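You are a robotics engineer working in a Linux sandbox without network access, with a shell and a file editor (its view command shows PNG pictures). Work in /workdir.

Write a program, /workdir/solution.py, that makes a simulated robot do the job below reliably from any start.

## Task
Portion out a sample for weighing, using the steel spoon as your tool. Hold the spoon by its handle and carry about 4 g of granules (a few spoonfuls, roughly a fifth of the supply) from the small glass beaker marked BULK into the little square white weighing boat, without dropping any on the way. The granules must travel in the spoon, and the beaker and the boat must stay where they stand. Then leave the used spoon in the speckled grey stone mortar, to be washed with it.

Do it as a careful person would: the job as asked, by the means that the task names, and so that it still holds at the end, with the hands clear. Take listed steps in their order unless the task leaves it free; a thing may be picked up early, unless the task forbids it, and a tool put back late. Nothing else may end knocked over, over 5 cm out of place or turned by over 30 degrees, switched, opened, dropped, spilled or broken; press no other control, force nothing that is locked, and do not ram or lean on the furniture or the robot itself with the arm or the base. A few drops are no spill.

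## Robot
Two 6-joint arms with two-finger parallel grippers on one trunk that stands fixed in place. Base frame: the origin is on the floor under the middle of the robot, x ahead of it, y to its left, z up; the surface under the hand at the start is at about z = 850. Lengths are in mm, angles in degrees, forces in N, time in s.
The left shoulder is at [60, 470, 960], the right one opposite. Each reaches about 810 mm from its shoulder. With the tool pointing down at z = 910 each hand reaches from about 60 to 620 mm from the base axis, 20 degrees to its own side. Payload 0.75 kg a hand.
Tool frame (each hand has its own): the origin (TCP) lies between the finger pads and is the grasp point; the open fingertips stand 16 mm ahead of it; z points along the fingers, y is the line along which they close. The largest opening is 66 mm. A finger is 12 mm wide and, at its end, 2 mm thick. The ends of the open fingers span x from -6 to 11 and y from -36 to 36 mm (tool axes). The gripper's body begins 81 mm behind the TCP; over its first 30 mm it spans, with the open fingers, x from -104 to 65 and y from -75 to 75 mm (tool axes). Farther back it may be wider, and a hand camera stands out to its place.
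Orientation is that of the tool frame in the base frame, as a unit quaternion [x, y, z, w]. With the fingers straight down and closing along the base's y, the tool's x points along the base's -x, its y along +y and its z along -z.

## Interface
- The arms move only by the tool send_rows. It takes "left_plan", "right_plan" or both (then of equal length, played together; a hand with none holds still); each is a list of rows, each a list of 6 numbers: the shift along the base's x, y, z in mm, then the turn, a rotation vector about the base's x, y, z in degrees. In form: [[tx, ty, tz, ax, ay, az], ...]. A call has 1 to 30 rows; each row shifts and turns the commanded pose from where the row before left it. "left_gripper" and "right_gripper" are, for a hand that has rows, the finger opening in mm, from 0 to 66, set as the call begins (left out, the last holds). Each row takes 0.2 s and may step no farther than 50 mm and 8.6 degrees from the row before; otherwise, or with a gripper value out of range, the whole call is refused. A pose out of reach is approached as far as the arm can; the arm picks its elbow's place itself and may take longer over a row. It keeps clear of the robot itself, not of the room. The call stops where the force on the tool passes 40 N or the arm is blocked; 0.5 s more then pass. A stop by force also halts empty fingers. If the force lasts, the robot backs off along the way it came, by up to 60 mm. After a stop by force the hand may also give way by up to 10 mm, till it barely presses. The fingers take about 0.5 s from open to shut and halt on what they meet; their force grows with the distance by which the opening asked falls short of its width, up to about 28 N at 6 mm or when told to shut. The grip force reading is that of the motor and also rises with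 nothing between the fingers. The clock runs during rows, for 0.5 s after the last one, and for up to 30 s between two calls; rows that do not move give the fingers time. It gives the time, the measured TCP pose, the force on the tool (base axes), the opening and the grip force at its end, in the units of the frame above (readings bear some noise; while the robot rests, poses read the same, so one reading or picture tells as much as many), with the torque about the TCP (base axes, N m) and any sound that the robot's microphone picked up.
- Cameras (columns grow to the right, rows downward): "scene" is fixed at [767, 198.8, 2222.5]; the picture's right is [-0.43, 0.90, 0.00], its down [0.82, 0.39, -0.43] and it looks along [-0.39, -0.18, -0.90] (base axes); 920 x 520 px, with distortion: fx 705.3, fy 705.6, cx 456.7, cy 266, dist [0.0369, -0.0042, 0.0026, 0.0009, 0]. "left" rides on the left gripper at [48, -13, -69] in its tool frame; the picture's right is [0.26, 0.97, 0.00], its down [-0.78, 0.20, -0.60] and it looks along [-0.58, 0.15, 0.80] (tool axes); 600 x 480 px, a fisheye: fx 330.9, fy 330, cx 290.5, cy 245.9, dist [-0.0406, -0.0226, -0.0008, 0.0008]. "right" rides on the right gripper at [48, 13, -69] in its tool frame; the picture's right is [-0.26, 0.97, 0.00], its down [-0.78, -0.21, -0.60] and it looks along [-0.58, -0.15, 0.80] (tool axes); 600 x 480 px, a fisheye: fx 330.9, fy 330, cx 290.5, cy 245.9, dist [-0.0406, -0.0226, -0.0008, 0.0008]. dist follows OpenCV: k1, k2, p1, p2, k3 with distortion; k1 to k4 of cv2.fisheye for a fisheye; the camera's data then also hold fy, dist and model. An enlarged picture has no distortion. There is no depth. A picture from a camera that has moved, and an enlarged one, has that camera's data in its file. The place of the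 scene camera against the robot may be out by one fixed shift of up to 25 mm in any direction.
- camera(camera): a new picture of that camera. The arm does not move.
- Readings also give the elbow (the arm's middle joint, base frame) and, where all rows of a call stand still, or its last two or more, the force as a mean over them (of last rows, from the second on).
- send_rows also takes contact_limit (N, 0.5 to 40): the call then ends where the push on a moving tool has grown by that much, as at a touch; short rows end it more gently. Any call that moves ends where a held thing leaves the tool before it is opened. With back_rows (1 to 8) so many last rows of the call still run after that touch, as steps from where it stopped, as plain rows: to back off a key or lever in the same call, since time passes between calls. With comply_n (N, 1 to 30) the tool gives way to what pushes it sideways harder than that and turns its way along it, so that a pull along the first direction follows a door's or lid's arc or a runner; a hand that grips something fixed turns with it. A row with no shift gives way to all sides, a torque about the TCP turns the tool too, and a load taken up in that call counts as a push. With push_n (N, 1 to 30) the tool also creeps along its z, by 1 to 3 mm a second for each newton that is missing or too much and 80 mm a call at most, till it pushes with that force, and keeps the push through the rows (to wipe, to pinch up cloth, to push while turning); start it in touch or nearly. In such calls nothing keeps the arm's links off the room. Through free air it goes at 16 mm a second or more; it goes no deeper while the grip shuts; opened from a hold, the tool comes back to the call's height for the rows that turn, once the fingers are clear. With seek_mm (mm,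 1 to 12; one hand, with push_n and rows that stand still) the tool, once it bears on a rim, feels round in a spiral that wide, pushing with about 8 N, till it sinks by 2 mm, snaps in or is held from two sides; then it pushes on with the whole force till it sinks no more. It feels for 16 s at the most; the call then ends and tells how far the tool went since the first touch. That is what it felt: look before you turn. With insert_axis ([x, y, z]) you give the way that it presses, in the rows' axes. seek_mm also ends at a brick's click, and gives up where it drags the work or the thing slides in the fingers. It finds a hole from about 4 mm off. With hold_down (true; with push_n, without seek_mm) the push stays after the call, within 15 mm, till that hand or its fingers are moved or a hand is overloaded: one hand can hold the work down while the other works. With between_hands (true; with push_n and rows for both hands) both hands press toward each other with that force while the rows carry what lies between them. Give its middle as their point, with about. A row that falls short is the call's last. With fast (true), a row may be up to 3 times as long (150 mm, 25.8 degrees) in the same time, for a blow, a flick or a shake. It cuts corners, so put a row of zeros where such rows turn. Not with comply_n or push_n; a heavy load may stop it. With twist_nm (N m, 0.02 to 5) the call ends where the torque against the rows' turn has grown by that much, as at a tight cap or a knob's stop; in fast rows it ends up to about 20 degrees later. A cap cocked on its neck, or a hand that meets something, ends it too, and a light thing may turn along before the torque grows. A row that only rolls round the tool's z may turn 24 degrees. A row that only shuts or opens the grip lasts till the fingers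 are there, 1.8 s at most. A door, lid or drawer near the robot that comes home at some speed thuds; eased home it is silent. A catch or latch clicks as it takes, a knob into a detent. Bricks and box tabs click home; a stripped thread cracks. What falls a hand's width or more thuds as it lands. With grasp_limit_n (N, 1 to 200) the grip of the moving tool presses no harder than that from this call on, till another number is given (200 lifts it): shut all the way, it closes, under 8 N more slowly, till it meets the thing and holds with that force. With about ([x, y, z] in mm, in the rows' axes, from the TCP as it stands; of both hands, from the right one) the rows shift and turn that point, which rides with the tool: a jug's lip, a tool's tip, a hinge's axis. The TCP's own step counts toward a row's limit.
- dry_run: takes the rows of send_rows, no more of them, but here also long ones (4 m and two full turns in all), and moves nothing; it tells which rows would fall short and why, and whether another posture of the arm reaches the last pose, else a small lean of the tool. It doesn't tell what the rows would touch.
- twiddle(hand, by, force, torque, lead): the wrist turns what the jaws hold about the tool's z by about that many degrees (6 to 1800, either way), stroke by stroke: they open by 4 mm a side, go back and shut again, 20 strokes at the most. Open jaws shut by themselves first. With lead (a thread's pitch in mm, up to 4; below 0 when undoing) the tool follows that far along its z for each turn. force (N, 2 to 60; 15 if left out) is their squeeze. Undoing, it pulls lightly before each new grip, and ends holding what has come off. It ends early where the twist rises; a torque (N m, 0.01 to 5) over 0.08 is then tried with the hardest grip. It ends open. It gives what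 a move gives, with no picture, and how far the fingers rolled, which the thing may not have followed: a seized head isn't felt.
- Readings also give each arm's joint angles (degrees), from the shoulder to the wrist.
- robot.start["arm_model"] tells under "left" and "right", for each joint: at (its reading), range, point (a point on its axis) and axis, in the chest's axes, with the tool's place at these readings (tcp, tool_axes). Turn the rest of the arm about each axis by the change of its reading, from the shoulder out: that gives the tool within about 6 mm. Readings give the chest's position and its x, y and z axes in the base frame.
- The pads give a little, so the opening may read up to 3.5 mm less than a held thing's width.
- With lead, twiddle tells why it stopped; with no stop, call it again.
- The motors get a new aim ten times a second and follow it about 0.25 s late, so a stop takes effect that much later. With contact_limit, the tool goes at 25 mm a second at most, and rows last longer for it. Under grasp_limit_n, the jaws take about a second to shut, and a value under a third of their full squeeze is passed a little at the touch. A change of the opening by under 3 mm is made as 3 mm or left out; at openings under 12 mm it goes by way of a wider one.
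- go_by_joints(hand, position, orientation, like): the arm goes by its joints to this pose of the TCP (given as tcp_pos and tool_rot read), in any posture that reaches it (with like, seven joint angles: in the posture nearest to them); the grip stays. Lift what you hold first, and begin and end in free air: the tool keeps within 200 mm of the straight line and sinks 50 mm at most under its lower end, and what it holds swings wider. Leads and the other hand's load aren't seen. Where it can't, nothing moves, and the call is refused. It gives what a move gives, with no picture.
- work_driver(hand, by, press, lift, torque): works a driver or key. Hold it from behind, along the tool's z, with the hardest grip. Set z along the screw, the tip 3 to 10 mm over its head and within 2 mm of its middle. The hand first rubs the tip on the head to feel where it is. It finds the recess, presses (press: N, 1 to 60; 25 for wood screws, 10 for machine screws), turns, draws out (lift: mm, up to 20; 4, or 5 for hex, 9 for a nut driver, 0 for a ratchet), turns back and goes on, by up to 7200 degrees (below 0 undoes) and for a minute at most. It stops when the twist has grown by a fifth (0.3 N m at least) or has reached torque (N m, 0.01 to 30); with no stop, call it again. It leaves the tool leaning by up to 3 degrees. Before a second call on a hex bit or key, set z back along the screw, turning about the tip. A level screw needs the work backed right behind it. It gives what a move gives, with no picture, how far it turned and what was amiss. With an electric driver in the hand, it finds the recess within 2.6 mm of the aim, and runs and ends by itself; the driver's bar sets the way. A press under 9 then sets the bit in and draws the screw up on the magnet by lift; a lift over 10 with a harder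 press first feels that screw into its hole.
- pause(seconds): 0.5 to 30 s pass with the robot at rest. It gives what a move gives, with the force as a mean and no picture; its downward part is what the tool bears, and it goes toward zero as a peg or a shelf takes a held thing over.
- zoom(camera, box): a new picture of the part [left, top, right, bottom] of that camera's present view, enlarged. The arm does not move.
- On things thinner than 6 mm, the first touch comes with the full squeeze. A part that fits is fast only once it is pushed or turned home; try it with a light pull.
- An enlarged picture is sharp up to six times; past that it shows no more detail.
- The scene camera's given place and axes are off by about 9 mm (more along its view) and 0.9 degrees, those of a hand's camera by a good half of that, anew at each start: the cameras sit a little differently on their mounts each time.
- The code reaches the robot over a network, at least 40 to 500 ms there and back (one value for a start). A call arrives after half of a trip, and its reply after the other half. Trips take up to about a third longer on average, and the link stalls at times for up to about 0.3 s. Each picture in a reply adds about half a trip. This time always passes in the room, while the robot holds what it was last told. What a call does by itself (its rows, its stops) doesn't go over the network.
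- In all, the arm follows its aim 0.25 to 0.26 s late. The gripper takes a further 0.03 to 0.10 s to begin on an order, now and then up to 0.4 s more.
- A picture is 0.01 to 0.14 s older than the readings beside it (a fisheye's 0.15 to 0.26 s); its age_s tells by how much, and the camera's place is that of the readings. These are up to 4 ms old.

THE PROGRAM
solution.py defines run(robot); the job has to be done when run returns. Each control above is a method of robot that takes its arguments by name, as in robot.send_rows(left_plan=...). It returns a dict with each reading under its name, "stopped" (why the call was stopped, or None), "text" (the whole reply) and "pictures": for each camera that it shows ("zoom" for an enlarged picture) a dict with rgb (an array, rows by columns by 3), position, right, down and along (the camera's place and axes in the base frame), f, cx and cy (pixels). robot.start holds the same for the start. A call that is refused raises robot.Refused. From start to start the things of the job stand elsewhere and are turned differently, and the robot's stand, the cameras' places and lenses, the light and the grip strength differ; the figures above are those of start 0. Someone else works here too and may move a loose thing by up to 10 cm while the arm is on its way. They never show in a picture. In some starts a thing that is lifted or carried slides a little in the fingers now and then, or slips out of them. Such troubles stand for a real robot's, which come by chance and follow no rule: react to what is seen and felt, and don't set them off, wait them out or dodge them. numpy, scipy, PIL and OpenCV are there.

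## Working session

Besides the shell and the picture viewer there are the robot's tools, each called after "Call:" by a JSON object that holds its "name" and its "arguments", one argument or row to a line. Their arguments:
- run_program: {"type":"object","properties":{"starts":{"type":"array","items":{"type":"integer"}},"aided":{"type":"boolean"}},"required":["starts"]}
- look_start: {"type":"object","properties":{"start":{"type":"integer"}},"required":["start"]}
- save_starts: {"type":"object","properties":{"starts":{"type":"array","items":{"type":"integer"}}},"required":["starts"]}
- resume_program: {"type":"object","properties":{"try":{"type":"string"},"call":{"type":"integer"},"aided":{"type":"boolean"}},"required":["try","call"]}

Start 0 reads:
t: 0.0
left_tcp_pos: [396.7, 470.9, 1125.2]
left_tool_rot: [0.0, 1.0, 0.0, -0.005]
left_ft_force: [-0.6, -0.3, -0.3]
left_wrist_torque: [0.0, -0.03, -0.02]
left_opening: 66.0
left_gripper_force: 0.0
left_joint angles: [-0.1, -2.7, 0.0, 80.7, 0.0, 102.7, -0.2]
left_elbow: [105.0, 469.9, 1262.0]
right_tcp_pos: [312.9, -278.5, 1127.5]
right_tool_rot: [0.0, 1.0, -0.003, -0.003]
right_ft_force: [-0.2, 0.2, -1.2]
right_wrist_torque: [0.03, -0.01, 0.0]
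right_opening: 66.0
right_gripper_force: 0.0
right_joint angles: [37.2, -6.4, 0.0, 84.4, -0.1, 102.5, 37.1]
right_elbow: [80.1, -454.9, 1265.0]
chest position: [0.0, 0.0, 960.1]
chest axes: [[1.0, 0.0, 0.0], [0.0, 1.0, 0.0], [0.0, 0.0, 1.0]]
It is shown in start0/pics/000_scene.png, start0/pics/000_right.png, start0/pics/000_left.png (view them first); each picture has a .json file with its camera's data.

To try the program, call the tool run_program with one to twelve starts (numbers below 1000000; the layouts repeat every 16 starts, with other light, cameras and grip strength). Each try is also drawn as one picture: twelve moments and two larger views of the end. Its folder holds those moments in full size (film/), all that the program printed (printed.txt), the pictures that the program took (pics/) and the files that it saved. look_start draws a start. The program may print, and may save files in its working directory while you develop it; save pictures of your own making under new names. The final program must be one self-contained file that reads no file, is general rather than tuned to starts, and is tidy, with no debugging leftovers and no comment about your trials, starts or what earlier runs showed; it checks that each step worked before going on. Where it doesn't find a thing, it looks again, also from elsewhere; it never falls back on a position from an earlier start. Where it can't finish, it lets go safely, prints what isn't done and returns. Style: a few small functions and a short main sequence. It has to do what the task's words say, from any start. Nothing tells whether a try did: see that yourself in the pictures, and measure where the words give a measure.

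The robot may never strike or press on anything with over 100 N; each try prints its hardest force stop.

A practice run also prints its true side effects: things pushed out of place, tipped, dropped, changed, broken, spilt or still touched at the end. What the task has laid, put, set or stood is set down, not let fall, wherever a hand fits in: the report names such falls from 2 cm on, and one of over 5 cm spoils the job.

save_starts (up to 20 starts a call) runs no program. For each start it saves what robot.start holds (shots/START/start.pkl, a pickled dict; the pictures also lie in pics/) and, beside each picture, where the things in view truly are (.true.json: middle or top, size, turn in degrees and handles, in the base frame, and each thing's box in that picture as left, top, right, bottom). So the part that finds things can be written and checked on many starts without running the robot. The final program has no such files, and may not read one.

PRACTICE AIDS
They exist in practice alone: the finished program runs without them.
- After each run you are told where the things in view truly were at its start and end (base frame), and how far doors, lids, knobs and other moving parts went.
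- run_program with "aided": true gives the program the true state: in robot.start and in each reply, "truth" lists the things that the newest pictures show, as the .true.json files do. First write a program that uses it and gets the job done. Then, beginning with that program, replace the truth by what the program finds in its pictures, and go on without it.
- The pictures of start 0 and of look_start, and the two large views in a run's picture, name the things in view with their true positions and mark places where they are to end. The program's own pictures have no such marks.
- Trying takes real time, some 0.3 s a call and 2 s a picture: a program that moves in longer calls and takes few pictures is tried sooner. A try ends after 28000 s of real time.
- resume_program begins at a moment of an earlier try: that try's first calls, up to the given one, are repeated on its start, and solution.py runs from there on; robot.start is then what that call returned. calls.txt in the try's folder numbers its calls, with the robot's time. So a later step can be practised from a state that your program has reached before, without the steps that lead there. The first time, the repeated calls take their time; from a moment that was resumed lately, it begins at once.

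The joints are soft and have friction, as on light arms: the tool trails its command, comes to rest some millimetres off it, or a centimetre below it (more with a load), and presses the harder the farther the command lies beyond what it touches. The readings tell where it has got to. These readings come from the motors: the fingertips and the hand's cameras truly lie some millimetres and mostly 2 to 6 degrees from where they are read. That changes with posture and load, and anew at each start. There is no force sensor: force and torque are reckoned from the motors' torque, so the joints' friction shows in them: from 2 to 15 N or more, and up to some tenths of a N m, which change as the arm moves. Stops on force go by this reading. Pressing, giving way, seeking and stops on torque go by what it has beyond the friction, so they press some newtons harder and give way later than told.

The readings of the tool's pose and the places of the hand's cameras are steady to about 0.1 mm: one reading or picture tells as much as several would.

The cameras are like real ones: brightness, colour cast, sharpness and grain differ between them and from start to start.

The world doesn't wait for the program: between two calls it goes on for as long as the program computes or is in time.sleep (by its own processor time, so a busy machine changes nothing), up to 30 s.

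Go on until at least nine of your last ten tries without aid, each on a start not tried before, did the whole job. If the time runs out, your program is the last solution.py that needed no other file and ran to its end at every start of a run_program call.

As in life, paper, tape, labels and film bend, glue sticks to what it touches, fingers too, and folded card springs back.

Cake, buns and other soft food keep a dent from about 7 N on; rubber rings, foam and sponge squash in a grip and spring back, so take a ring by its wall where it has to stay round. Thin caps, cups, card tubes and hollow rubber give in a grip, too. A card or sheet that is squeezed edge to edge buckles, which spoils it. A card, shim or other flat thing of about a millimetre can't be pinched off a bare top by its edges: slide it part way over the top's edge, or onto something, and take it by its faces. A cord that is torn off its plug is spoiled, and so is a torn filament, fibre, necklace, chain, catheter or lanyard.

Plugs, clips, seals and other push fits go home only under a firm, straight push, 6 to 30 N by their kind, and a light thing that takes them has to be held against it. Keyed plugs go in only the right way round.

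```bash
cd /workdir; ls -laR . | head -50; cat start0/pics/*.json; nproc; free -g; python3 -c "import cv2, scipy, numpy; print(cv2.__version__, scipy.__version__, numpy.__version__)"; pip list 2>/dev/null
```

```text
.:
total 16
drwxr-xr-x  4 agent agent 4096 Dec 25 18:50 .
drwxr-xr-x 22 root  root  4096 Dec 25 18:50 ..
drwxr-xr-x  2 agent agent 4096 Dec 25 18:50 pics
drwxr-xr-x  3 agent agent 4096 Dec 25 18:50 start0

./pics:
total 8
drwxr-xr-x 2 agent agent 4096 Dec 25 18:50 .
drwxr-xr-x 4 agent agent 4096 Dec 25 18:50 ..

./start0:
total 12
drwxr-xr-x 3 agent agent 4096 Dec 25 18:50 .
drwxr-xr-x 4 agent agent 4096 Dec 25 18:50 ..
drwxr-xr-x 2 agent agent 4096 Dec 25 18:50 pics

./start0/pics:
total 1404
drwxr-xr-x 2 agent agent   4096 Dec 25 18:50 .
drwxr-xr-x 3 agent agent   4096 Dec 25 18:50 ..
-rw-r--r-- 1 agent agent    273 Jan  1  1970 000_left.json
-rw-r--r-- 1 agent agent 363134 Jan  1  1970 000_left.png
-rw-r--r-- 1 agent agent    276 Jan  1  1970 000_right.json
-rw-r--r-- 1 agent agent 384559 Jan  1  1970 000_right.png
-rw-r--r-- 1 agent agent    274 Jan  1  1970 000_scene.json
-rw-r--r-- 1 agent agent 666036 Jan  1  1970 000_scene.png
{"position": [349.5, 456.7, 1195.3], "right": [-0.2558, 0.9668, 0.0025], "down": [0.7815, 0.2053, 0.5891], "along": [0.569, 0.1526, -0.8081], "f": 330.9, "cx": 290.5, "cy": 245.9, "fy": 330.0, "dist": [-0.0406, -0.0226, -0.0008, 0.0008], "model": "fisheye", "age_s": 0.178}{"position": [263.4, -265.8, 1197.3], "right": [0.2556, 0.9668, -0.0076], "down": [0.7784, -0.2011, 0.5947], "along": [0.5734, -0.158, -0.8039], "f": 330.9, "cx": 290.5, "cy": 245.9, "fy": 330.0, "dist": [-0.0406, -0.0226, -0.0008, 0.0008], "model": "fisheye", "age_s": 0.175}{"position": [767.0, 198.8, 2222.5], "right": [-0.4281, 0.9037, 0.0], "down": [0.8158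, 0.3865, -0.4301], "along": [-0.3887, -0.1842, -0.9028], "f": 705.3, "cx": 456.7, "cy": 266.0, "fy": 705.6, "dist": [0.0369, -0.0042, 0.0026, 0.0009, 0], "model": "radial", "age_s": 0.032}2
               total        used        free      shared  buff/cache   available
Mem:               3           0           3           0           0           3
Swap:              0           0           0
4.12.0 1.16.1 2.3.5
```

View /workdir/start0/pics/000_scene.png

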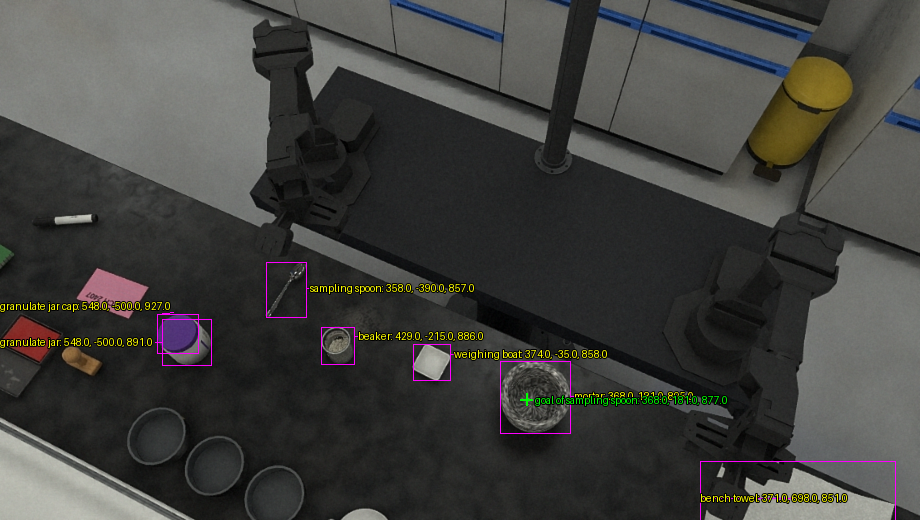

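View /workdir/start0/pics/000_right.png

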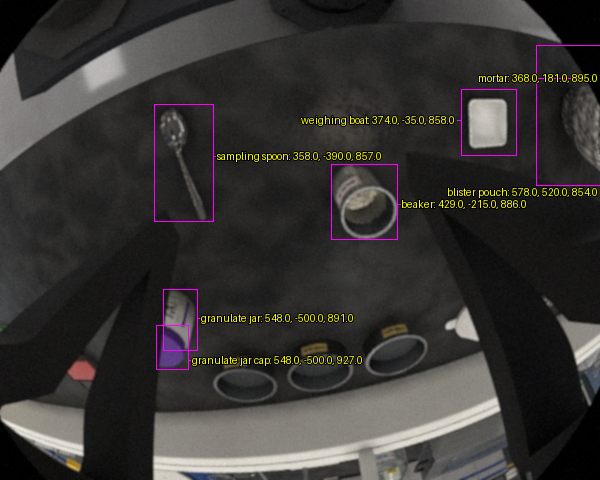

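View /workdir/start0/pics/000_left.png

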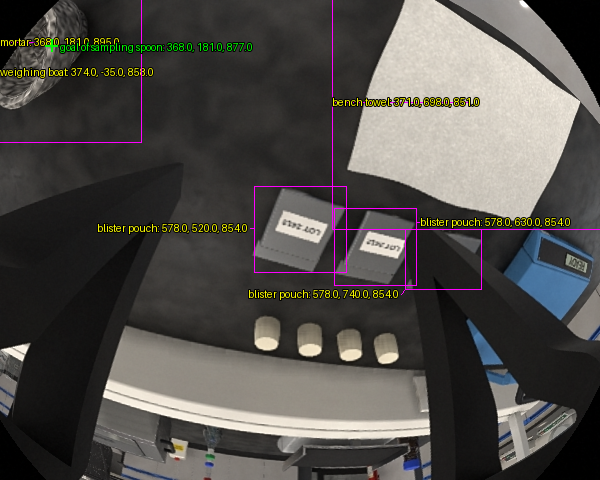

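Call:
{"name": "save_starts", "arguments": {
  "starts": [0,1,2,3,4,5,6,7,8,9,10,11,12,13,14,15]
}}

```text
shots/0: start.pkl, pics/000_scene.true.json, pics/000_right.true.json, pics/000_left.true.json
shots/1: start.pkl, pics/000_scene.true.json, pics/000_right.true.json, pics/000_left.true.json
shots/2: start.pkl, pics/000_scene.true.json, pics/000_right.true.json, pics/000_left.true.json
shots/3: start.pkl, pics/000_scene.true.json, pics/000_right.true.json, pics/000_left.true.json
shots/4: start.pkl, pics/000_scene.true.json, pics/000_right.true.json, pics/000_left.true.json
shots/5: start.pkl, pics/000_scene.true.json, pics/000_right.true.json, pics/000_left.true.json
shots/6: start.pkl, pics/000_scene.true.json, pics/000_right.true.json, pics/000_left.true.json
shots/7: start.pkl, pics/000_scene.true.json, pics/000_right.true.json, pics/000_left.true.json
shots/8: start.pkl, pics/000_scene.true.json, pics/000_right.true.json, pics/000_left.true.json
shots/9: start.pkl, pics/000_scene.true.json, pics/000_right.true.json, pics/000_left.true.json
shots/10: start.pkl, pics/000_scene.true.json, pics/000_right.true.json, pics/000_left.true.json
shots/11: start.pkl, pics/000_scene.true.json, pics/000_right.true.json, pics/000_left.true.json
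shots/12: start.pkl, pics/000_scene.true.json, pics/000_right.true.json, pics/000_left.true.json
shots/13: start.pkl, pics/000_scene.true.json, pics/000_right.true.json, pics/000_left.true.json
shots/14: start.pkl, pics/000_scene.true.json, pics/000_right.true.json, pics/000_left.true.json
shots/15: start.pkl, pics/000_scene.true.json, pics/000_right.true.json, pics/000_left.true.json
```

```bash
cd /workdir; ls shots/0 shots/0/pics; cat shots/0/pics/000_scene.true.json; echo; python3 -c "
import pickle
d=pickle.load(open('shots/0/start.pkl','rb'))
for k,v in d.items():
    if k=='pictures':
        for c,p in v.items(): print(c,{a:(b if a!='rgb' else b.shape) for a,b in p.items()})
    else: print(k,':',v)
"
```

```text
shots/0:
pics
start.pkl

shots/0/pics:
000_left.json
000_left.png
000_left.true.json
000_right.json
000_right.png
000_right.true.json
000_scene.json
000_scene.png
000_scene.true.json
{"time_s": 0.0, "things": [{"name": "sampling spoon", "centre": [358.0, -390.0, 857.0], "size": [140.0, 29.0, 14.0], "yaw": 176.0, "tilt": 0, "foot_top_z": [850.0, 864.0], "handles": [[377.0, -391.0, 857.0]], "box": [266, 262, 306, 317]}, {"name": "beaker", "centre": [429.0, -215.0, 886.0], "size": [55.0, 52.0, 72.0], "yaw": -27.0, "tilt": 0, "foot_top_z": [850.0, 922.0], "box": [321, 327, 354, 364]}, {"name": "weighing boat", "centre": [374.0, -35.0, 858.0], "size": [60.0, 60.0, 16.0], "yaw": 178.0, "tilt": 0, "foot_top_z": [850.0, 866.0], "box": [413, 344, 450, 380]}, {"name": "mortar", "centre": [368.0, 181.0, 895.0], "size": [130.0, 127.0, 90.0], "yaw": -114.0, "tilt": 0, "foot_top_z": [850.0, 940.0], "box": [500, 361, 570, 433]}, {"name": "blister pouch", "centre": [578.0, 520.0, 854.0], "size": [84.0, 111.0, 9.0], "yaw": -96.0, "tilt": 0, "foot_top_z": [850.0, 859.0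]}, {"name": "bench towel", "centre": [371.0, 698.0, 851.0], "corners": [[482.0, 552.0, 851.0], [473.0, 849.0, 851.0], [250.0, 849.0, 852.0], [258.0, 551.0, 852.0]], "top_z": 852.0, "own_corners": [[250.0, 849.0, 852.0], [258.0, 551.0, 852.0], [482.0, 552.0, 851.0], [473.0, 849.0, 851.0]], "lies_open": 1.0, "box": [700, 461, 895, 540]}, {"name": "blister pouch", "centre": [578.0, 630.0, 854.0], "size": [84.0, 111.0, 9.0], "yaw": -91.0, "tilt": 0, "foot_top_z": [850.0, 859.0]}, {"name": "granulate jar cap", "centre": [548.0, -500.0, 927.0], "size": [74.0, 74.0, 16.0], "yaw": -96.0, "tilt": 0, "foot_top_z": [919.0, 935.0], "box": [157, 314, 198, 353]}, {"name": "granulate jar", "centre": [548.0, -500.0, 891.0], "size": [80.0, 80.0, 82.0], "yaw": -96.0, "tilt": 0, "foot_top_z": [850.0, 932.0], "box": [162, 319, 211, 365]}, {"name": "blister pouch", "centre": [578.0, 740.0, 854.0], "size": [84.0, 111.0, 9.0], "yaw": -86.0, "tilt": 0, "foot_top_z": [850.0, 859.0]}]}
stopped : None
text : t: 0.0
left_tcp_pos: [396.7, 470.9, 1125.2]
left_tool_rot: [0.0, 1.0, 0.0, -0.005]
left_ft_force: [-0.6, -0.3, -0.3]
left_wrist_torque: [0.0, -0.03, -0.02]
left_opening: 66.0
left_gripper_force: 0.0
left_joint angles: [-0.1, -2.7, 0.0, 80.7, 0.0, 102.7, -0.2]
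left_elbow: [105.0, 469.9, 1262.0]
right_tcp_pos: [312.9, -278.5, 1127.5]
right_tool_rot: [0.0, 1.0, -0.003, -0.003]
right_ft_force: [-0.2, 0.2, -1.2]
right_wrist_torque: [0.03, -0.01, 0.0]
right_opening: 66.0
right_gripper_force: 0.0
right_joint angles: [37.2, -6.4, 0.0, 84.4, -0.1, 102.5, 37.1]
right_elbow: [80.1, -454.9, 1265.0]
chest position: [0.0, 0.0, 960.1]
chest axes: [[1.0, 0.0, 0.0], [0.0, 1.0, 0.0], [0.0, 0.0, 1.0]]
t : 0.0
left_tcp_pos : [396.7, 470.9, 1125.2]
left_tool_rot : [0.0, 1.0, 0.0, -0.005]
left_ft_force : [-0.6, -0.3, -0.3]
left_wrist_torque : [0.0, -0.03, -0.02]
left_opening : 66.0
left_gripper_force : 0.0
left_joint angles : [-0.1, -2.7, 0.0, 80.7, 0.0, 102.7, -0.2]
left_elbow : [105.0, 469.9, 1262.0]
right_tcp_pos : [312.9, -278.5, 1127.5]
right_tool_rot : [0.0, 1.0, -0.003, -0.003]
right_ft_force : [-0.2, 0.2, -1.2]
right_wrist_torque : [0.03, -0.01, 0.0]
right_opening : 66.0
right_gripper_force : 0.0
right_joint angles : [37.2, -6.4, 0.0, 84.4, -0.1, 102.5, 37.1]
right_elbow : [80.1, -454.9, 1265.0]
chest position : [0.0, 0.0, 960.1]
chest axes : [[1.0, 0.0, 0.0], [0.0, 1.0, 0.0], [0.0, 0.0, 1.0]]
scene {'position': array([ 767. ,  198.8, 2222.5]), 'right': array([-0.4281,  0.9037,  0.    ]), 'down': array([ 0.8158,  0.3865, -0.4301]), 'along': array([-0.3887, -0.1842, -0.9028]), 'f': 705.3, 'cx': 456.7, 'cy': 266.0, 'fy': 705.6, 'dist': array([ 0.0369, -0.0042,  0.0026,  0.0009,  0.    ]), 'model': 'radial', 'age_s': 0.032, 'rgb': (520, 920, 3)}
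right {'position': array([ 263.4, -265.8, 1197.3]), 'right': array([ 0.2556,  0.9668, -0.0076]), 'down': array([ 0.7784, -0.2011,  0.5947]), 'along': array([ 0.5734, -0.158 , -0.8039]), 'f': 330.9, 'cx': 290.5, 'cy': 245.9, 'fy': 330.0, 'dist': array([-0.0406, -0.0226, -0.0008,  0.0008]), 'model': 'fisheye', 'age_s': 0.175, 'rgb': (480, 600, 3)}
left {'position': array([ 349.5,  456.7, 1195.3]), 'right': array([-0.2558,  0.9668,  0.0025]), 'down': array([0.7815, 0.2053, 0.5891]), 'along': array([ 0.569 ,  0.1526, -0.8081]), 'f': 330.9, 'cx': 290.5, 'cy': 245.9, 'fy': 330.0, 'dist': array([-0.0406, -0.0226, -0.0008,  0.0008]), 'model': 'fisheye', 'age_s': 0.178, 'rgb': (480, 600, 3)}
arm_model : {'left': {'at': [-0.13, -2.69, 0.0, 80.66, -0.01, 102.66, -0.21], 'range': [[-175.0, 175.0], [-104.0, 70.0], [0.0, 0.0], [2.0, 178.0], [-175.0, 175.0], [-105.0, 126.0], [-175.0, 175.0]], 'point': [[60.0, 470.0, -48.1], [60.0, 470.0, 0.0], [60.0, 470.0, 0.0], [105.4, 470.1, 302.5], [301.0, 470.5, 344.1], [398.8, 470.7, 365.0], [397.7, 470.8, 260.3]], 'axis': [[0.0, 0.0, -1.0], [-0.0022, 1.0, 0.0], [0.0, 0.0, 0.0], [-0.0022, 1.0, 0.0], [-0.978, -0.0022, -0.2084], [-0.0023, 1.0, 0.0002], [0.011, -0.0002, 0.9999]], 'slides': [False, False, False, False, False, False, False], 'tcp': [396.7, 470.8, 165.3], 'tool_axes': [[-0.9999, 0.0007, 0.0102], [0.0007, 1.0, 0.0002], [-0.0102, 0.0002, -0.9999]]}, 'right': {'at': [37.23, -6.43, 0.0, 84.41, -0.13, 102.53, 37.14], 'range': [[-175.0, 175.0], [-104.0, 70.0], [0.0, 0.0], [2.0, 178.0], [-175.0, 175.0], [-105.0, 126.0], [-175.0, 175.0]], 'point': [[60.0, -470.0, -48.1], [60.0, -470.0, 0.0], [60.0, -470.0, 0.0], [80.4, -454.5, 304.8], [236.1, -336.2, 346.4], [314.0, -277.0, 367.3], [313.4, -277.7, 262.5]], 'axis': [[0.0, 0.0, 1.0], [-0.605, 0.7962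, 0.0], [0.0, 0.0, 0.0], [-0.605, 0.7962, 0.0], [0.7788, 0.5917, 0.2083], [-0.6046, 0.7965, -0.0021], [-0.0057, -0.007, -1.0]], 'slides': [False, False, False, False, False, False, False], 'tcp': [312.9, -278.4, 167.5], 'tool_axes': [[-1.0, -0.0002, 0.0049], [-0.0002, 1.0, -0.007], [-0.0049, -0.007, -1.0]]}}
```

```bash
cd /workdir; python3 -c "
import json,pickle
for s in range(16):
    t=json.load(open(f'shots/{s}/pics/000_scene.true.json'))
    d=pickle.load(open(f'shots/{s}/start.pkl','rb'))
    print('---',s,d['left_tcp_pos'],d['right_tcp_pos'],d['pictures']['scene']['position'],d['chest position'])
    for o in (t if isinstance(t,list) else t['things']):
        if any(k in o['name'] for k in ['spoon','beaker','boat','mortar']): print('  ',o)
"
```

```text
--- 0 [396.7, 470.9, 1125.2] [312.9, -278.5, 1127.5] [ 767.   198.8 2222.5] [0.0, 0.0, 960.1]
   {'name': 'sampling spoon', 'centre': [358.0, -390.0, 857.0], 'size': [140.0, 29.0, 14.0], 'yaw': 176.0, 'tilt': 0, 'foot_top_z': [850.0, 864.0], 'handles': [[377.0, -391.0, 857.0]], 'box': [266, 262, 306, 317]}
   {'name': 'beaker', 'centre': [429.0, -215.0, 886.0], 'size': [55.0, 52.0, 72.0], 'yaw': -27.0, 'tilt': 0, 'foot_top_z': [850.0, 922.0], 'box': [321, 327, 354, 364]}
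   {'name': 'weighing boat', 'centre': [374.0, -35.0, 858.0], 'size': [60.0, 60.0, 16.0], 'yaw': 178.0, 'tilt': 0, 'foot_top_z': [850.0, 866.0], 'box': [413, 344, 450, 380]}
   {'name': 'mortar', 'centre': [368.0, 181.0, 895.0], 'size': [130.0, 127.0, 90.0], 'yaw': -114.0, 'tilt': 0, 'foot_top_z': [850.0, 940.0], 'box': [500, 361, 570, 433]}
--- 1 [269.0, 110.2, 1125.8] [268.7, -108.8, 1126.4] [ 518.   -86.5 1809.1] [0.1, 0.1, 960.1]
   {'name': 'sampling spoon', 'centre': [345.0, -227.0, 857.0], 'size': [140.0, 29.0, 14.0], 'yaw': -76.0, 'tilt': 0, 'foot_top_z': [850.0, 864.0], 'handles': [[340.0, -208.0, 857.0]], 'box': [275, 404, 353, 463]}
   {'name': 'beaker', 'centre': [406.0, -67.0, 886.0], 'size': [55.0, 52.0, 72.0], 'yaw': -26.0, 'tilt': 0, 'foot_top_z': [850.0, 922.0], 'box': [404, 402, 441, 444]}
   {'name': 'weighing boat', 'centre': [291.0, 24.0, 858.0], 'size': [60.0, 60.0, 16.0], 'yaw': -179.0, 'tilt': 0, 'foot_top_z': [850.0, 866.0], 'box': [426, 316, 472, 359]}
   {'name': 'mortar', 'centre': [310.0, 231.0, 895.0], 'size': [130.0, 127.0, 90.0], 'yaw': -164.0, 'tilt': 0, 'foot_top_z': [850.0, 940.0], 'box': [531, 248, 614, 331]}
--- 2 [281.7, 70.1, 1125.7] [300.7, -188.1, 1127.0] [ 431.6  117.7 1883.6] [0.1, -0.0, 959.7]
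   {'name': 'sampling spoon', 'centre': [407.0, -250.0, 857.0], 'size': [140.0, 29.0, 14.0], 'yaw': -123.0, 'tilt': 0, 'foot_top_z': [850.0, 864.0], 'handles': [[418.0, -234.0, 857.0]], 'box': [206, 317, 255, 400]}
   {'name': 'beaker', 'centre': [244.0, -156.0, 886.0], 'size': [55.0, 52.0, 72.0], 'yaw': -32.0, 'tilt': 0, 'foot_top_z': [850.0, 922.0], 'box': [314, 257, 358, 305]}
   {'name': 'weighing boat', 'centre': [387.0, -2.0, 858.0], 'size': [60.0, 60.0, 16.0], 'yaw': 160.0, 'tilt': 0, 'foot_top_z': [850.0, 866.0], 'box': [359, 391, 414, 447]}
   {'name': 'mortar', 'centre': [267.0, 246.0, 895.0], 'size': [130.0, 127.0, 90.0], 'yaw': -171.0, 'tilt': 0, 'foot_top_z': [850.0, 940.0], 'box': [538, 363, 639, 463]}
--- 3 [269.9, 106.6, 1125.9] [263.6, -119.6, 1126.1] [ 542.1  -90.2 1815. ] [-0.2, 0.3, 960.1]
   {'name': 'sampling spoon', 'centre': [282.0, -270.0, 857.0], 'size': [140.0, 29.0, 14.0], 'yaw': 113.0, 'tilt': 0, 'foot_top_z': [850.0, 864.0], 'handles': [[290.0, -288.0, 857.0]], 'box': [208, 380, 289, 466]}
   {'name': 'beaker', 'centre': [294.0, -87.0, 886.0], 'size': [55.0, 52.0, 72.0], 'yaw': -141.0, 'tilt': 0, 'foot_top_z': [850.0, 922.0], 'box': [354, 339, 400, 391]}
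   {'name': 'weighing boat', 'centre': [404.0, 27.0, 858.0], 'size': [60.0, 60.0, 16.0], 'yaw': -18.0, 'tilt': 0, 'foot_top_z': [850.0, 866.0], 'box': [467, 383, 518, 433]}
   {'name': 'mortar', 'centre': [413.0, 256.0, 895.0], 'size': [130.0, 127.0, 90.0], 'yaw': -80.0, 'tilt': 0, 'foot_top_z': [850.0, 940.0], 'box': [605, 278, 713, 383]}
--- 4 [263.5, 122.5, 1126.6] [258.0, -131.6, 1126.8] [ 364.4   14.2 1880.2] [0.1, -0.2, 960.1]
   {'name': 'sampling spoon', 'centre': [353.0, -270.0, 857.0], 'size': [140.0, 29.0, 14.0], 'yaw': -111.0, 'tilt': 0, 'foot_top_z': [850.0, 864.0], 'handles': [[360.0, -252.0, 857.0]], 'box': [206, 295, 290, 347]}
   {'name': 'beaker', 'centre': [398.0, -120.0, 886.0], 'size': [55.0, 52.0, 72.0], 'yaw': 49.0, 'tilt': 0, 'foot_top_z': [850.0, 922.0], 'box': [318, 346, 364, 389]}
   {'name': 'weighing boat', 'centre': [431.0, 67.0, 858.0], 'size': [60.0, 60.0, 16.0], 'yaw': 102.0, 'tilt': 0, 'foot_top_z': [850.0, 866.0], 'box': [449, 387, 493, 432]}
   {'name': 'mortar', 'centre': [353.0, 249.0, 895.0], 'size': [130.0, 127.0, 90.0], 'yaw': 60.0, 'tilt': 0, 'foot_top_z': [850.0, 940.0], 'box': [567, 323, 666, 423]}
--- 5 [396.6, 470.7, 1125.4] [288.7, -303.1, 1128.0] [ 356.1  115.7 1988.4] [0.0, -0.0, 960.0]
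   {'name': 'sampling spoon', 'centre': [394.0, -388.0, 857.0], 'size': [140.0, 29.0, 14.0], 'yaw': -53.0, 'tilt': 0, 'foot_top_z': [850.0, 864.0], 'handles': [[382.0, -373.0, 857.0]], 'box': [304, 129, 369, 171]}
   {'name': 'beaker', 'centre': [455.0, -244.0, 886.0], 'size': [55.0, 52.0, 72.0], 'yaw': -120.0, 'tilt': 0, 'foot_top_z': [850.0, 922.0], 'box': [307, 207, 346, 247]}
   {'name': 'weighing boat', 'centre': [342.0, -161.0, 858.0], 'size': [60.0, 60.0, 16.0], 'yaw': -73.0, 'tilt': 0, 'foot_top_z': [850.0, 866.0], 'box': [384, 230, 429, 273]}
   {'name': 'mortar', 'centre': [428.0, 158.0, 895.0], 'size': [130.0, 127.0, 90.0], 'yaw': 131.0, 'tilt': 0, 'foot_top_z': [850.0, 940.0], 'box': [381, 404, 465, 491]}
--- 6 [283.7, 62.1, 1125.1] [305.2, -179.4, 1126.6] [ 455.6   98.2 1748. ] [0.1, -0.1, 959.9]
   {'name': 'sampling spoon', 'centre': [323.0, -188.0, 857.0], 'size': [140.0, 29.0, 14.0], 'yaw': -88.0, 'tilt': 0, 'foot_top_z': [850.0, 864.0], 'handles': [[322.0, -169.0, 857.0]], 'box': [252, 306, 354, 355]}
   {'name': 'beaker', 'centre': [430.0, -141.0, 886.0], 'size': [55.0, 52.0, 72.0], 'yaw': -179.0, 'tilt': 0, 'foot_top_z': [850.0, 922.0], 'box': [256, 393, 316, 448]}
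   {'name': 'weighing boat', 'centre': [341.0, -57.0, 858.0], 'size': [60.0, 60.0, 16.0], 'yaw': 114.0, 'tilt': 0, 'foot_top_z': [850.0, 866.0], 'box': [363, 361, 413, 410]}
   {'name': 'mortar', 'centre': [375.0, 126.0, 895.0], 'size': [130.0, 127.0, 90.0], 'yaw': 1.0, 'tilt': 0, 'foot_top_z': [850.0, 940.0], 'box': [460, 412, 581, 536]}
--- 7 [397.2, 469.5, 1123.7] [331.3, -334.2, 1128.2] [  24.4    2.3 1931.9] [0.1, -0.0, 960.0]
   {'name': 'sampling spoon', 'centre': [278.0, -333.0, 857.0], 'size': [140.0, 29.0, 14.0], 'yaw': -6.0, 'tilt': 0, 'foot_top_z': [850.0, 864.0], 'handles': [[259.0, -331.0, 857.0]], 'box': [670, 275, 696, 362]}
   {'name': 'beaker', 'centre': [393.0, -137.0, 886.0], 'size': [55.0, 52.0, 72.0], 'yaw': -102.0, 'tilt': 0, 'foot_top_z': [850.0, 922.0], 'box': [544, 202, 585, 249]}
   {'name': 'weighing boat', 'centre': [242.0, -46.0, 858.0], 'size': [60.0, 60.0, 16.0], 'yaw': -128.0, 'tilt': 0, 'foot_top_z': [850.0, 866.0], 'box': [468, 291, 519, 341]}
   {'name': 'mortar', 'centre': [261.0, 124.0, 895.0], 'size': [130.0, 127.0, 90.0], 'yaw': 8.0, 'tilt': 0, 'foot_top_z': [850.0, 940.0], 'box': [338, 236, 427, 326]}
--- 8 [311.4, 168.9, 1126.0] [271.6, -101.4, 1126.2] [   9.4  151.8 1799.4] [-0.1, 0.0, 960.0]
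   {'name': 'sampling spoon', 'centre': [341.0, -200.0, 857.0], 'size': [140.0, 29.0, 14.0], 'yaw': 107.0, 'tilt': 0, 'foot_top_z': [850.0, 864.0], 'handles': [[347.0, -218.0, 857.0]], 'box': [523, 178, 588, 233]}
   {'name': 'beaker', 'centre': [447.0, -77.0, 886.0], 'size': [55.0, 52.0, 72.0], 'yaw': -154.0, 'tilt': 0, 'foot_top_z': [850.0, 922.0], 'box': [438, 141, 475, 193]}
   {'name': 'weighing boat', 'centre': [321.0, 52.0, 858.0], 'size': [60.0, 60.0, 16.0], 'yaw': -70.0, 'tilt': 0, 'foot_top_z': [850.0, 866.0], 'box': [385, 252, 438, 302]}
   {'name': 'mortar', 'centre': [323.0, 266.0, 895.0], 'size': [130.0, 127.0, 90.0], 'yaw': 101.0, 'tilt': 0, 'foot_top_z': [850.0, 940.0], 'box': [209, 275, 312, 373]}
--- 9 [279.4, 78.7, 1125.4] [284.5, -211.5, 1127.4] [ 482.7 -113.9 1925.3] [-0.0, 0.0, 959.9]
   {'name': 'sampling spoon', 'centre': [476.0, -339.0, 857.0], 'size': [140.0, 29.0, 14.0], 'yaw': 146.0, 'tilt': 0, 'foot_top_z': [850.0, 864.0], 'handles': [[492.0, -350.0, 857.0]], 'box': [341, 400, 362, 474]}
   {'name': 'beaker', 'centre': [440.0, -68.0, 886.0], 'size': [55.0, 52.0, 72.0], 'yaw': -62.0, 'tilt': 0, 'foot_top_z': [850.0, 922.0], 'box': [450, 342, 479, 372]}
   {'name': 'weighing boat', 'centre': [284.0, -41.0, 858.0], 'size': [60.0, 60.0, 16.0], 'yaw': 152.0, 'tilt': 0, 'foot_top_z': [850.0, 866.0], 'box': [429, 271, 458, 299]}
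   {'name': 'mortar', 'centre': [325.0, 215.0, 895.0], 'size': [130.0, 127.0, 90.0], 'yaw': -122.0, 'tilt': 0, 'foot_top_z': [850.0, 940.0], 'box': [541, 210, 598, 276]}
--- 10 [281.0, 73.0, 1125.7] [292.6, -199.4, 1126.6] [ 541.6  151.8 1823.1] [-0.1, 0.0, 960.0]
   {'name': 'sampling spoon', 'centre': [373.0, -271.0, 857.0], 'size': [140.0, 29.0, 14.0], 'yaw': 117.0, 'tilt': 0, 'foot_top_z': [850.0, 864.0], 'handles': [[382.0, -288.0, 857.0]], 'box': [229, 259, 318, 277]}
   {'name': 'beaker', 'centre': [320.0, -94.0, 886.0], 'size': [55.0, 52.0, 72.0], 'yaw': 47.0, 'tilt': 0, 'foot_top_z': [850.0, 922.0], 'box': [366, 259, 406, 306]}
   {'name': 'weighing boat', 'centre': [420.0, -50.0, 858.0], 'size': [60.0, 60.0, 16.0], 'yaw': -59.0, 'tilt': 0, 'foot_top_z': [850.0, 866.0], 'box': [361, 338, 403, 380]}
   {'name': 'mortar', 'centre': [440.0, 225.0, 895.0], 'size': [130.0, 127.0, 90.0], 'yaw': -55.0, 'tilt': 0, 'foot_top_z': [850.0, 940.0], 'box': [503, 407, 604, 512]}
--- 11 [300.9, 469.9, 1166.3] [311.2, -280.6, 1170.6] [ 550.7 -197.4 2283.3] [-0.2, 0.1, 960.1]
   {'name': 'sampling spoon', 'centre': [365.0, -379.0, 857.0], 'size': [140.0, 29.0, 14.0], 'yaw': -18.0, 'tilt': 0, 'foot_top_z': [850.0, 864.0], 'handles': [[346.0, -373.0, 857.0]], 'box': [334, 335, 353, 403]}
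   {'name': 'beaker', 'centre': [358.0, -254.0, 886.0], 'size': [55.0, 52.0, 72.0], 'yaw': 171.0, 'tilt': 0, 'foot_top_z': [850.0, 922.0], 'box': [379, 316, 407, 347]}
   {'name': 'weighing boat', 'centre': [333.0, -99.0, 858.0], 'size': [60.0, 60.0, 16.0], 'yaw': -135.0, 'tilt': 0, 'foot_top_z': [850.0, 866.0], 'box': [438, 268, 472, 302]}
   {'name': 'mortar', 'centre': [464.0, 145.0, 895.0], 'size': [130.0, 127.0, 90.0], 'yaw': -178.0, 'tilt': 0, 'foot_top_z': [850.0, 940.0], 'box': [562, 241, 631, 309]}
--- 12 [300.6, 469.5, 1158.1] [277.8, -313.3, 1157.3] [ 310.1  207.9 1958.6] [0.2, 0.1, 960.1]
   {'name': 'sampling spoon', 'centre': [381.0, -347.0, 857.0], 'size': [140.0, 29.0, 14.0], 'yaw': 167.0, 'tilt': 0, 'foot_top_z': [850.0, 864.0], 'handles': [[400.0, -351.0, 857.0]], 'box': [325, 174, 405, 189]}
   {'name': 'beaker', 'centre': [331.0, -251.0, 886.0], 'size': [55.0, 52.0, 72.0], 'yaw': -83.0, 'tilt': 0, 'foot_top_z': [850.0, 922.0], 'box': [378, 196, 415, 242]}
   {'name': 'weighing boat', 'centre': [379.0, -38.0, 858.0], 'size': [60.0, 60.0, 16.0], 'yaw': -69.0, 'tilt': 0, 'foot_top_z': [850.0, 866.0], 'box': [358, 330, 406, 377]}
   {'name': 'mortar', 'centre': [410.0, 92.0, 895.0], 'size': [130.0, 127.0, 90.0], 'yaw': 1.0, 'tilt': 0, 'foot_top_z': [850.0, 940.0], 'box': [317, 388, 409, 484]}
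--- 13 [300.0, 470.2, 1164.0] [292.6, -200.3, 1165.7] [ 415.1 -316.4 2256.5] [-0.1, 0.2, 960.0]
   {'name': 'sampling spoon', 'centre': [314.0, -372.0, 857.0], 'size': [140.0, 29.0, 14.0], 'yaw': -4.0, 'tilt': 0, 'foot_top_z': [850.0, 864.0], 'handles': [[295.0, -371.0, 857.0]], 'box': [375, 430, 428, 477]}
   {'name': 'beaker', 'centre': [385.0, -235.0, 886.0], 'size': [55.0, 52.0, 72.0], 'yaw': -160.0, 'tilt': 0, 'foot_top_z': [850.0, 922.0], 'box': [453, 401, 481, 430]}
   {'name': 'weighing boat', 'centre': [348.0, -4.0, 858.0], 'size': [60.0, 60.0, 16.0], 'yaw': -105.0, 'tilt': 0, 'foot_top_z': [850.0, 866.0], 'box': [496, 300, 533, 335]}
   {'name': 'mortar', 'centre': [320.0, 231.0, 895.0], 'size': [130.0, 127.0, 90.0], 'yaw': -139.0, 'tilt': 0, 'foot_top_z': [850.0, 940.0], 'box': [537, 188, 598, 249]}
--- 14 [284.4, 59.7, 1125.2] [305.2, -179.6, 1126.6] [ -95.4 -122.8 1825.7] [-0.0, -0.0, 960.0]
   {'name': 'sampling spoon', 'centre': [391.0, -313.0, 857.0], 'size': [140.0, 29.0, 14.0], 'yaw': 135.0, 'tilt': 0, 'foot_top_z': [850.0, 864.0], 'handles': [[405.0, -327.0, 857.0]], 'box': [614, 240, 684, 281]}
   {'name': 'beaker', 'centre': [251.0, -85.0, 886.0], 'size': [55.0, 52.0, 72.0], 'yaw': 162.0, 'tilt': 0, 'foot_top_z': [850.0, 922.0], 'box': [462, 268, 503, 321]}
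   {'name': 'weighing boat', 'centre': [361.0, -31.0, 858.0], 'size': [60.0, 60.0, 16.0], 'yaw': 33.0, 'tilt': 0, 'foot_top_z': [850.0, 866.0], 'box': [442, 204, 490, 247]}
   {'name': 'mortar', 'centre': [275.0, 129.0, 895.0], 'size': [130.0, 127.0, 90.0], 'yaw': 74.0, 'tilt': 0, 'foot_top_z': [850.0, 940.0], 'box': [291, 185, 386, 280]}
--- 15 [273.4, 96.0, 1125.7] [293.8, -198.7, 1127.0] [ 307.8   55.4 1826. ] [-0.0, -0.0, 959.8]
   {'name': 'sampling spoon', 'centre': [351.0, -250.0, 857.0], 'size': [140.0, 29.0, 14.0], 'yaw': -100.0, 'tilt': 0, 'foot_top_z': [850.0, 864.0], 'handles': [[354.0, -231.0, 857.0]], 'box': [295, 182, 350, 251]}
   {'name': 'beaker', 'centre': [365.0, -127.0, 886.0], 'size': [55.0, 52.0, 72.0], 'yaw': 75.0, 'tilt': 0, 'foot_top_z': [850.0, 922.0], 'box': [345, 250, 387, 289]}
   {'name': 'weighing boat', 'centre': [481.0, 36.0, 858.0], 'size': [60.0, 60.0, 16.0], 'yaw': 80.0, 'tilt': 0, 'foot_top_z': [850.0, 866.0], 'box': [368, 371, 418, 422]}
   {'name': 'mortar', 'centre': [374.0, 175.0, 895.0], 'size': [130.0, 127.0, 90.0], 'yaw': 99.0, 'tilt': 0, 'foot_top_z': [850.0, 940.0], 'box': [462, 368, 552, 460]}
```

```bash
cd /workdir; mkdir -p v; python3 -c "
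from PIL import Image
for g in range(4):
    im=Image.new('RGB',(1840,1040))
    for i in range(4):
        im.paste(Image.open(f'shots/{g*4+i}/pics/000_scene.png'),((i%2)*920,(i//2)*520))
    im.save(f'v/scene{g}.png')
import pickle
for s in range(16):
    d=pickle.load(open(f'shots/{s}/start.pkl','rb'))
    print(s,d['arm_model']['left']['point'][0],d['arm_model']['right']['point'][0],d['right_joint angles'],d['pictures']['scene']['rgb'].shape, d['pictures']['scene']['f'],d['pictures']['right']['rgb'].shape,d['pictures']['right']['f'],d['pictures']['right']['model'])
"
```

```text
0 [60.0, 470.0, -48.1] [60.0, -470.0, -48.1] [37.2, -6.4, 0.0, 84.4, -0.1, 102.5, 37.1] (520, 920, 3) 705.3 (480, 600, 3) 330.9 fisheye
1 [60.0, 470.0, -48.0] [60.0, -470.0, -48.1] [60.0, 14.7, 0.0, 57.6, 0.0, 108.4, 59.9] (520, 920, 3) 587.3 (480, 600, 3) 330.9 fisheye
2 [60.0, 470.0, -48.1] [60.0, -470.0, -48.0] [49.6, 4.3, 0.0, 71.8, -0.1, 104.6, 49.5] (520, 920, 3) 705.3 (480, 600, 3) 330.9 fisheye
3 [60.0, 470.0, -48.1] [60.0, -470.0, -48.0] [59.8, 11.7, 0.0, 62.0, 0.0, 106.9, 59.8] (520, 920, 3) 705.3 (480, 600, 3) 330.9 fisheye
4 [60.0, 470.0, -48.0] [60.0, -470.0, -48.1] [59.6, 8.9, 0.0, 65.8, 0.1, 106.0, 59.5] (520, 920, 3) 705.3 (480, 600, 3) 330.9 fisheye
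5 [60.0, 470.0, -48.1] [60.0, -470.0, -48.0] [36.1, -12.9, 0.0, 91.0, 0.1, 102.4, 36.0] (520, 920, 3) 662.3 (480, 600, 3) 330.9 fisheye
6 [60.0, 470.0, -48.0] [60.0, -470.0, -48.1] [49.8, 6.2, 0.0, 69.4, 0.0, 105.0, 49.8] (520, 920, 3) 705.3 (480, 600, 3) 330.9 fisheye
7 [60.0, 470.0, -48.1] [60.0, -470.0, -48.0] [26.7, -9.2, 0.0, 87.2, -0.1, 102.3, 26.6] (520, 920, 3) 705.3 (480, 600, 3) 330.9 fisheye
8 [60.0, 470.0, -48.0] [60.0, -470.0, -48.1] [60.1, 16.7, 0.0, 54.6, 0.1, 109.4, 60.1] (520, 920, 3) 658.8 (480, 600, 3) 330.9 fisheye
9 [60.0, 470.0, -48.1] [60.0, -470.0, -48.0] [49.0, -1.5, 0.0, 78.9, 0.0, 103.2, 49.0] (520, 920, 3) 502.4 (480, 600, 3) 330.9 fisheye
10 [60.0, 470.0, -48.0] [60.0, -470.0, -48.1] [49.2, 1.4, 0.0, 75.5, 0.2, 103.8, 49.1] (520, 920, 3) 649.4 (480, 600, 3) 330.9 fisheye
11 [60.0, 470.0, -48.1] [60.0, -470.0, -48.0] [37.0, -4.6, 0.0, 73.7, 0.1, 111.1, 37.1] (520, 920, 3) 705.3 (480, 600, 3) 330.9 fisheye
12 [60.0, 470.0, -48.1] [60.0, -470.0, -48.0] [35.7, -14.1, 0.0, 86.4, 0.0, 108.3, 35.6] (520, 920, 3) 705.3 (480, 600, 3) 330.9 fisheye
13 [60.0, 470.0, -48.1] [60.0, -470.0, -48.1] [49.3, 3.8, 0.0, 64.7, -0.1, 112.1, 49.2] (520, 920, 3) 658.6 (480, 600, 3) 330.9 fisheye
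14 [60.0, 470.0, -48.1] [60.0, -470.0, -48.0] [49.8, 6.2, 0.0, 69.4, 0.0, 105.0, 49.8] (520, 920, 3) 705.3 (480, 600, 3) 330.9 fisheye
15 [60.0, 470.0, -48.1] [60.0, -470.0, -48.0] [49.3, 1.7, 0.0, 75.1, 0.0, 103.8, 49.2] (520, 920, 3) 603.2 (480, 600, 3) 330.9 fisheye
```

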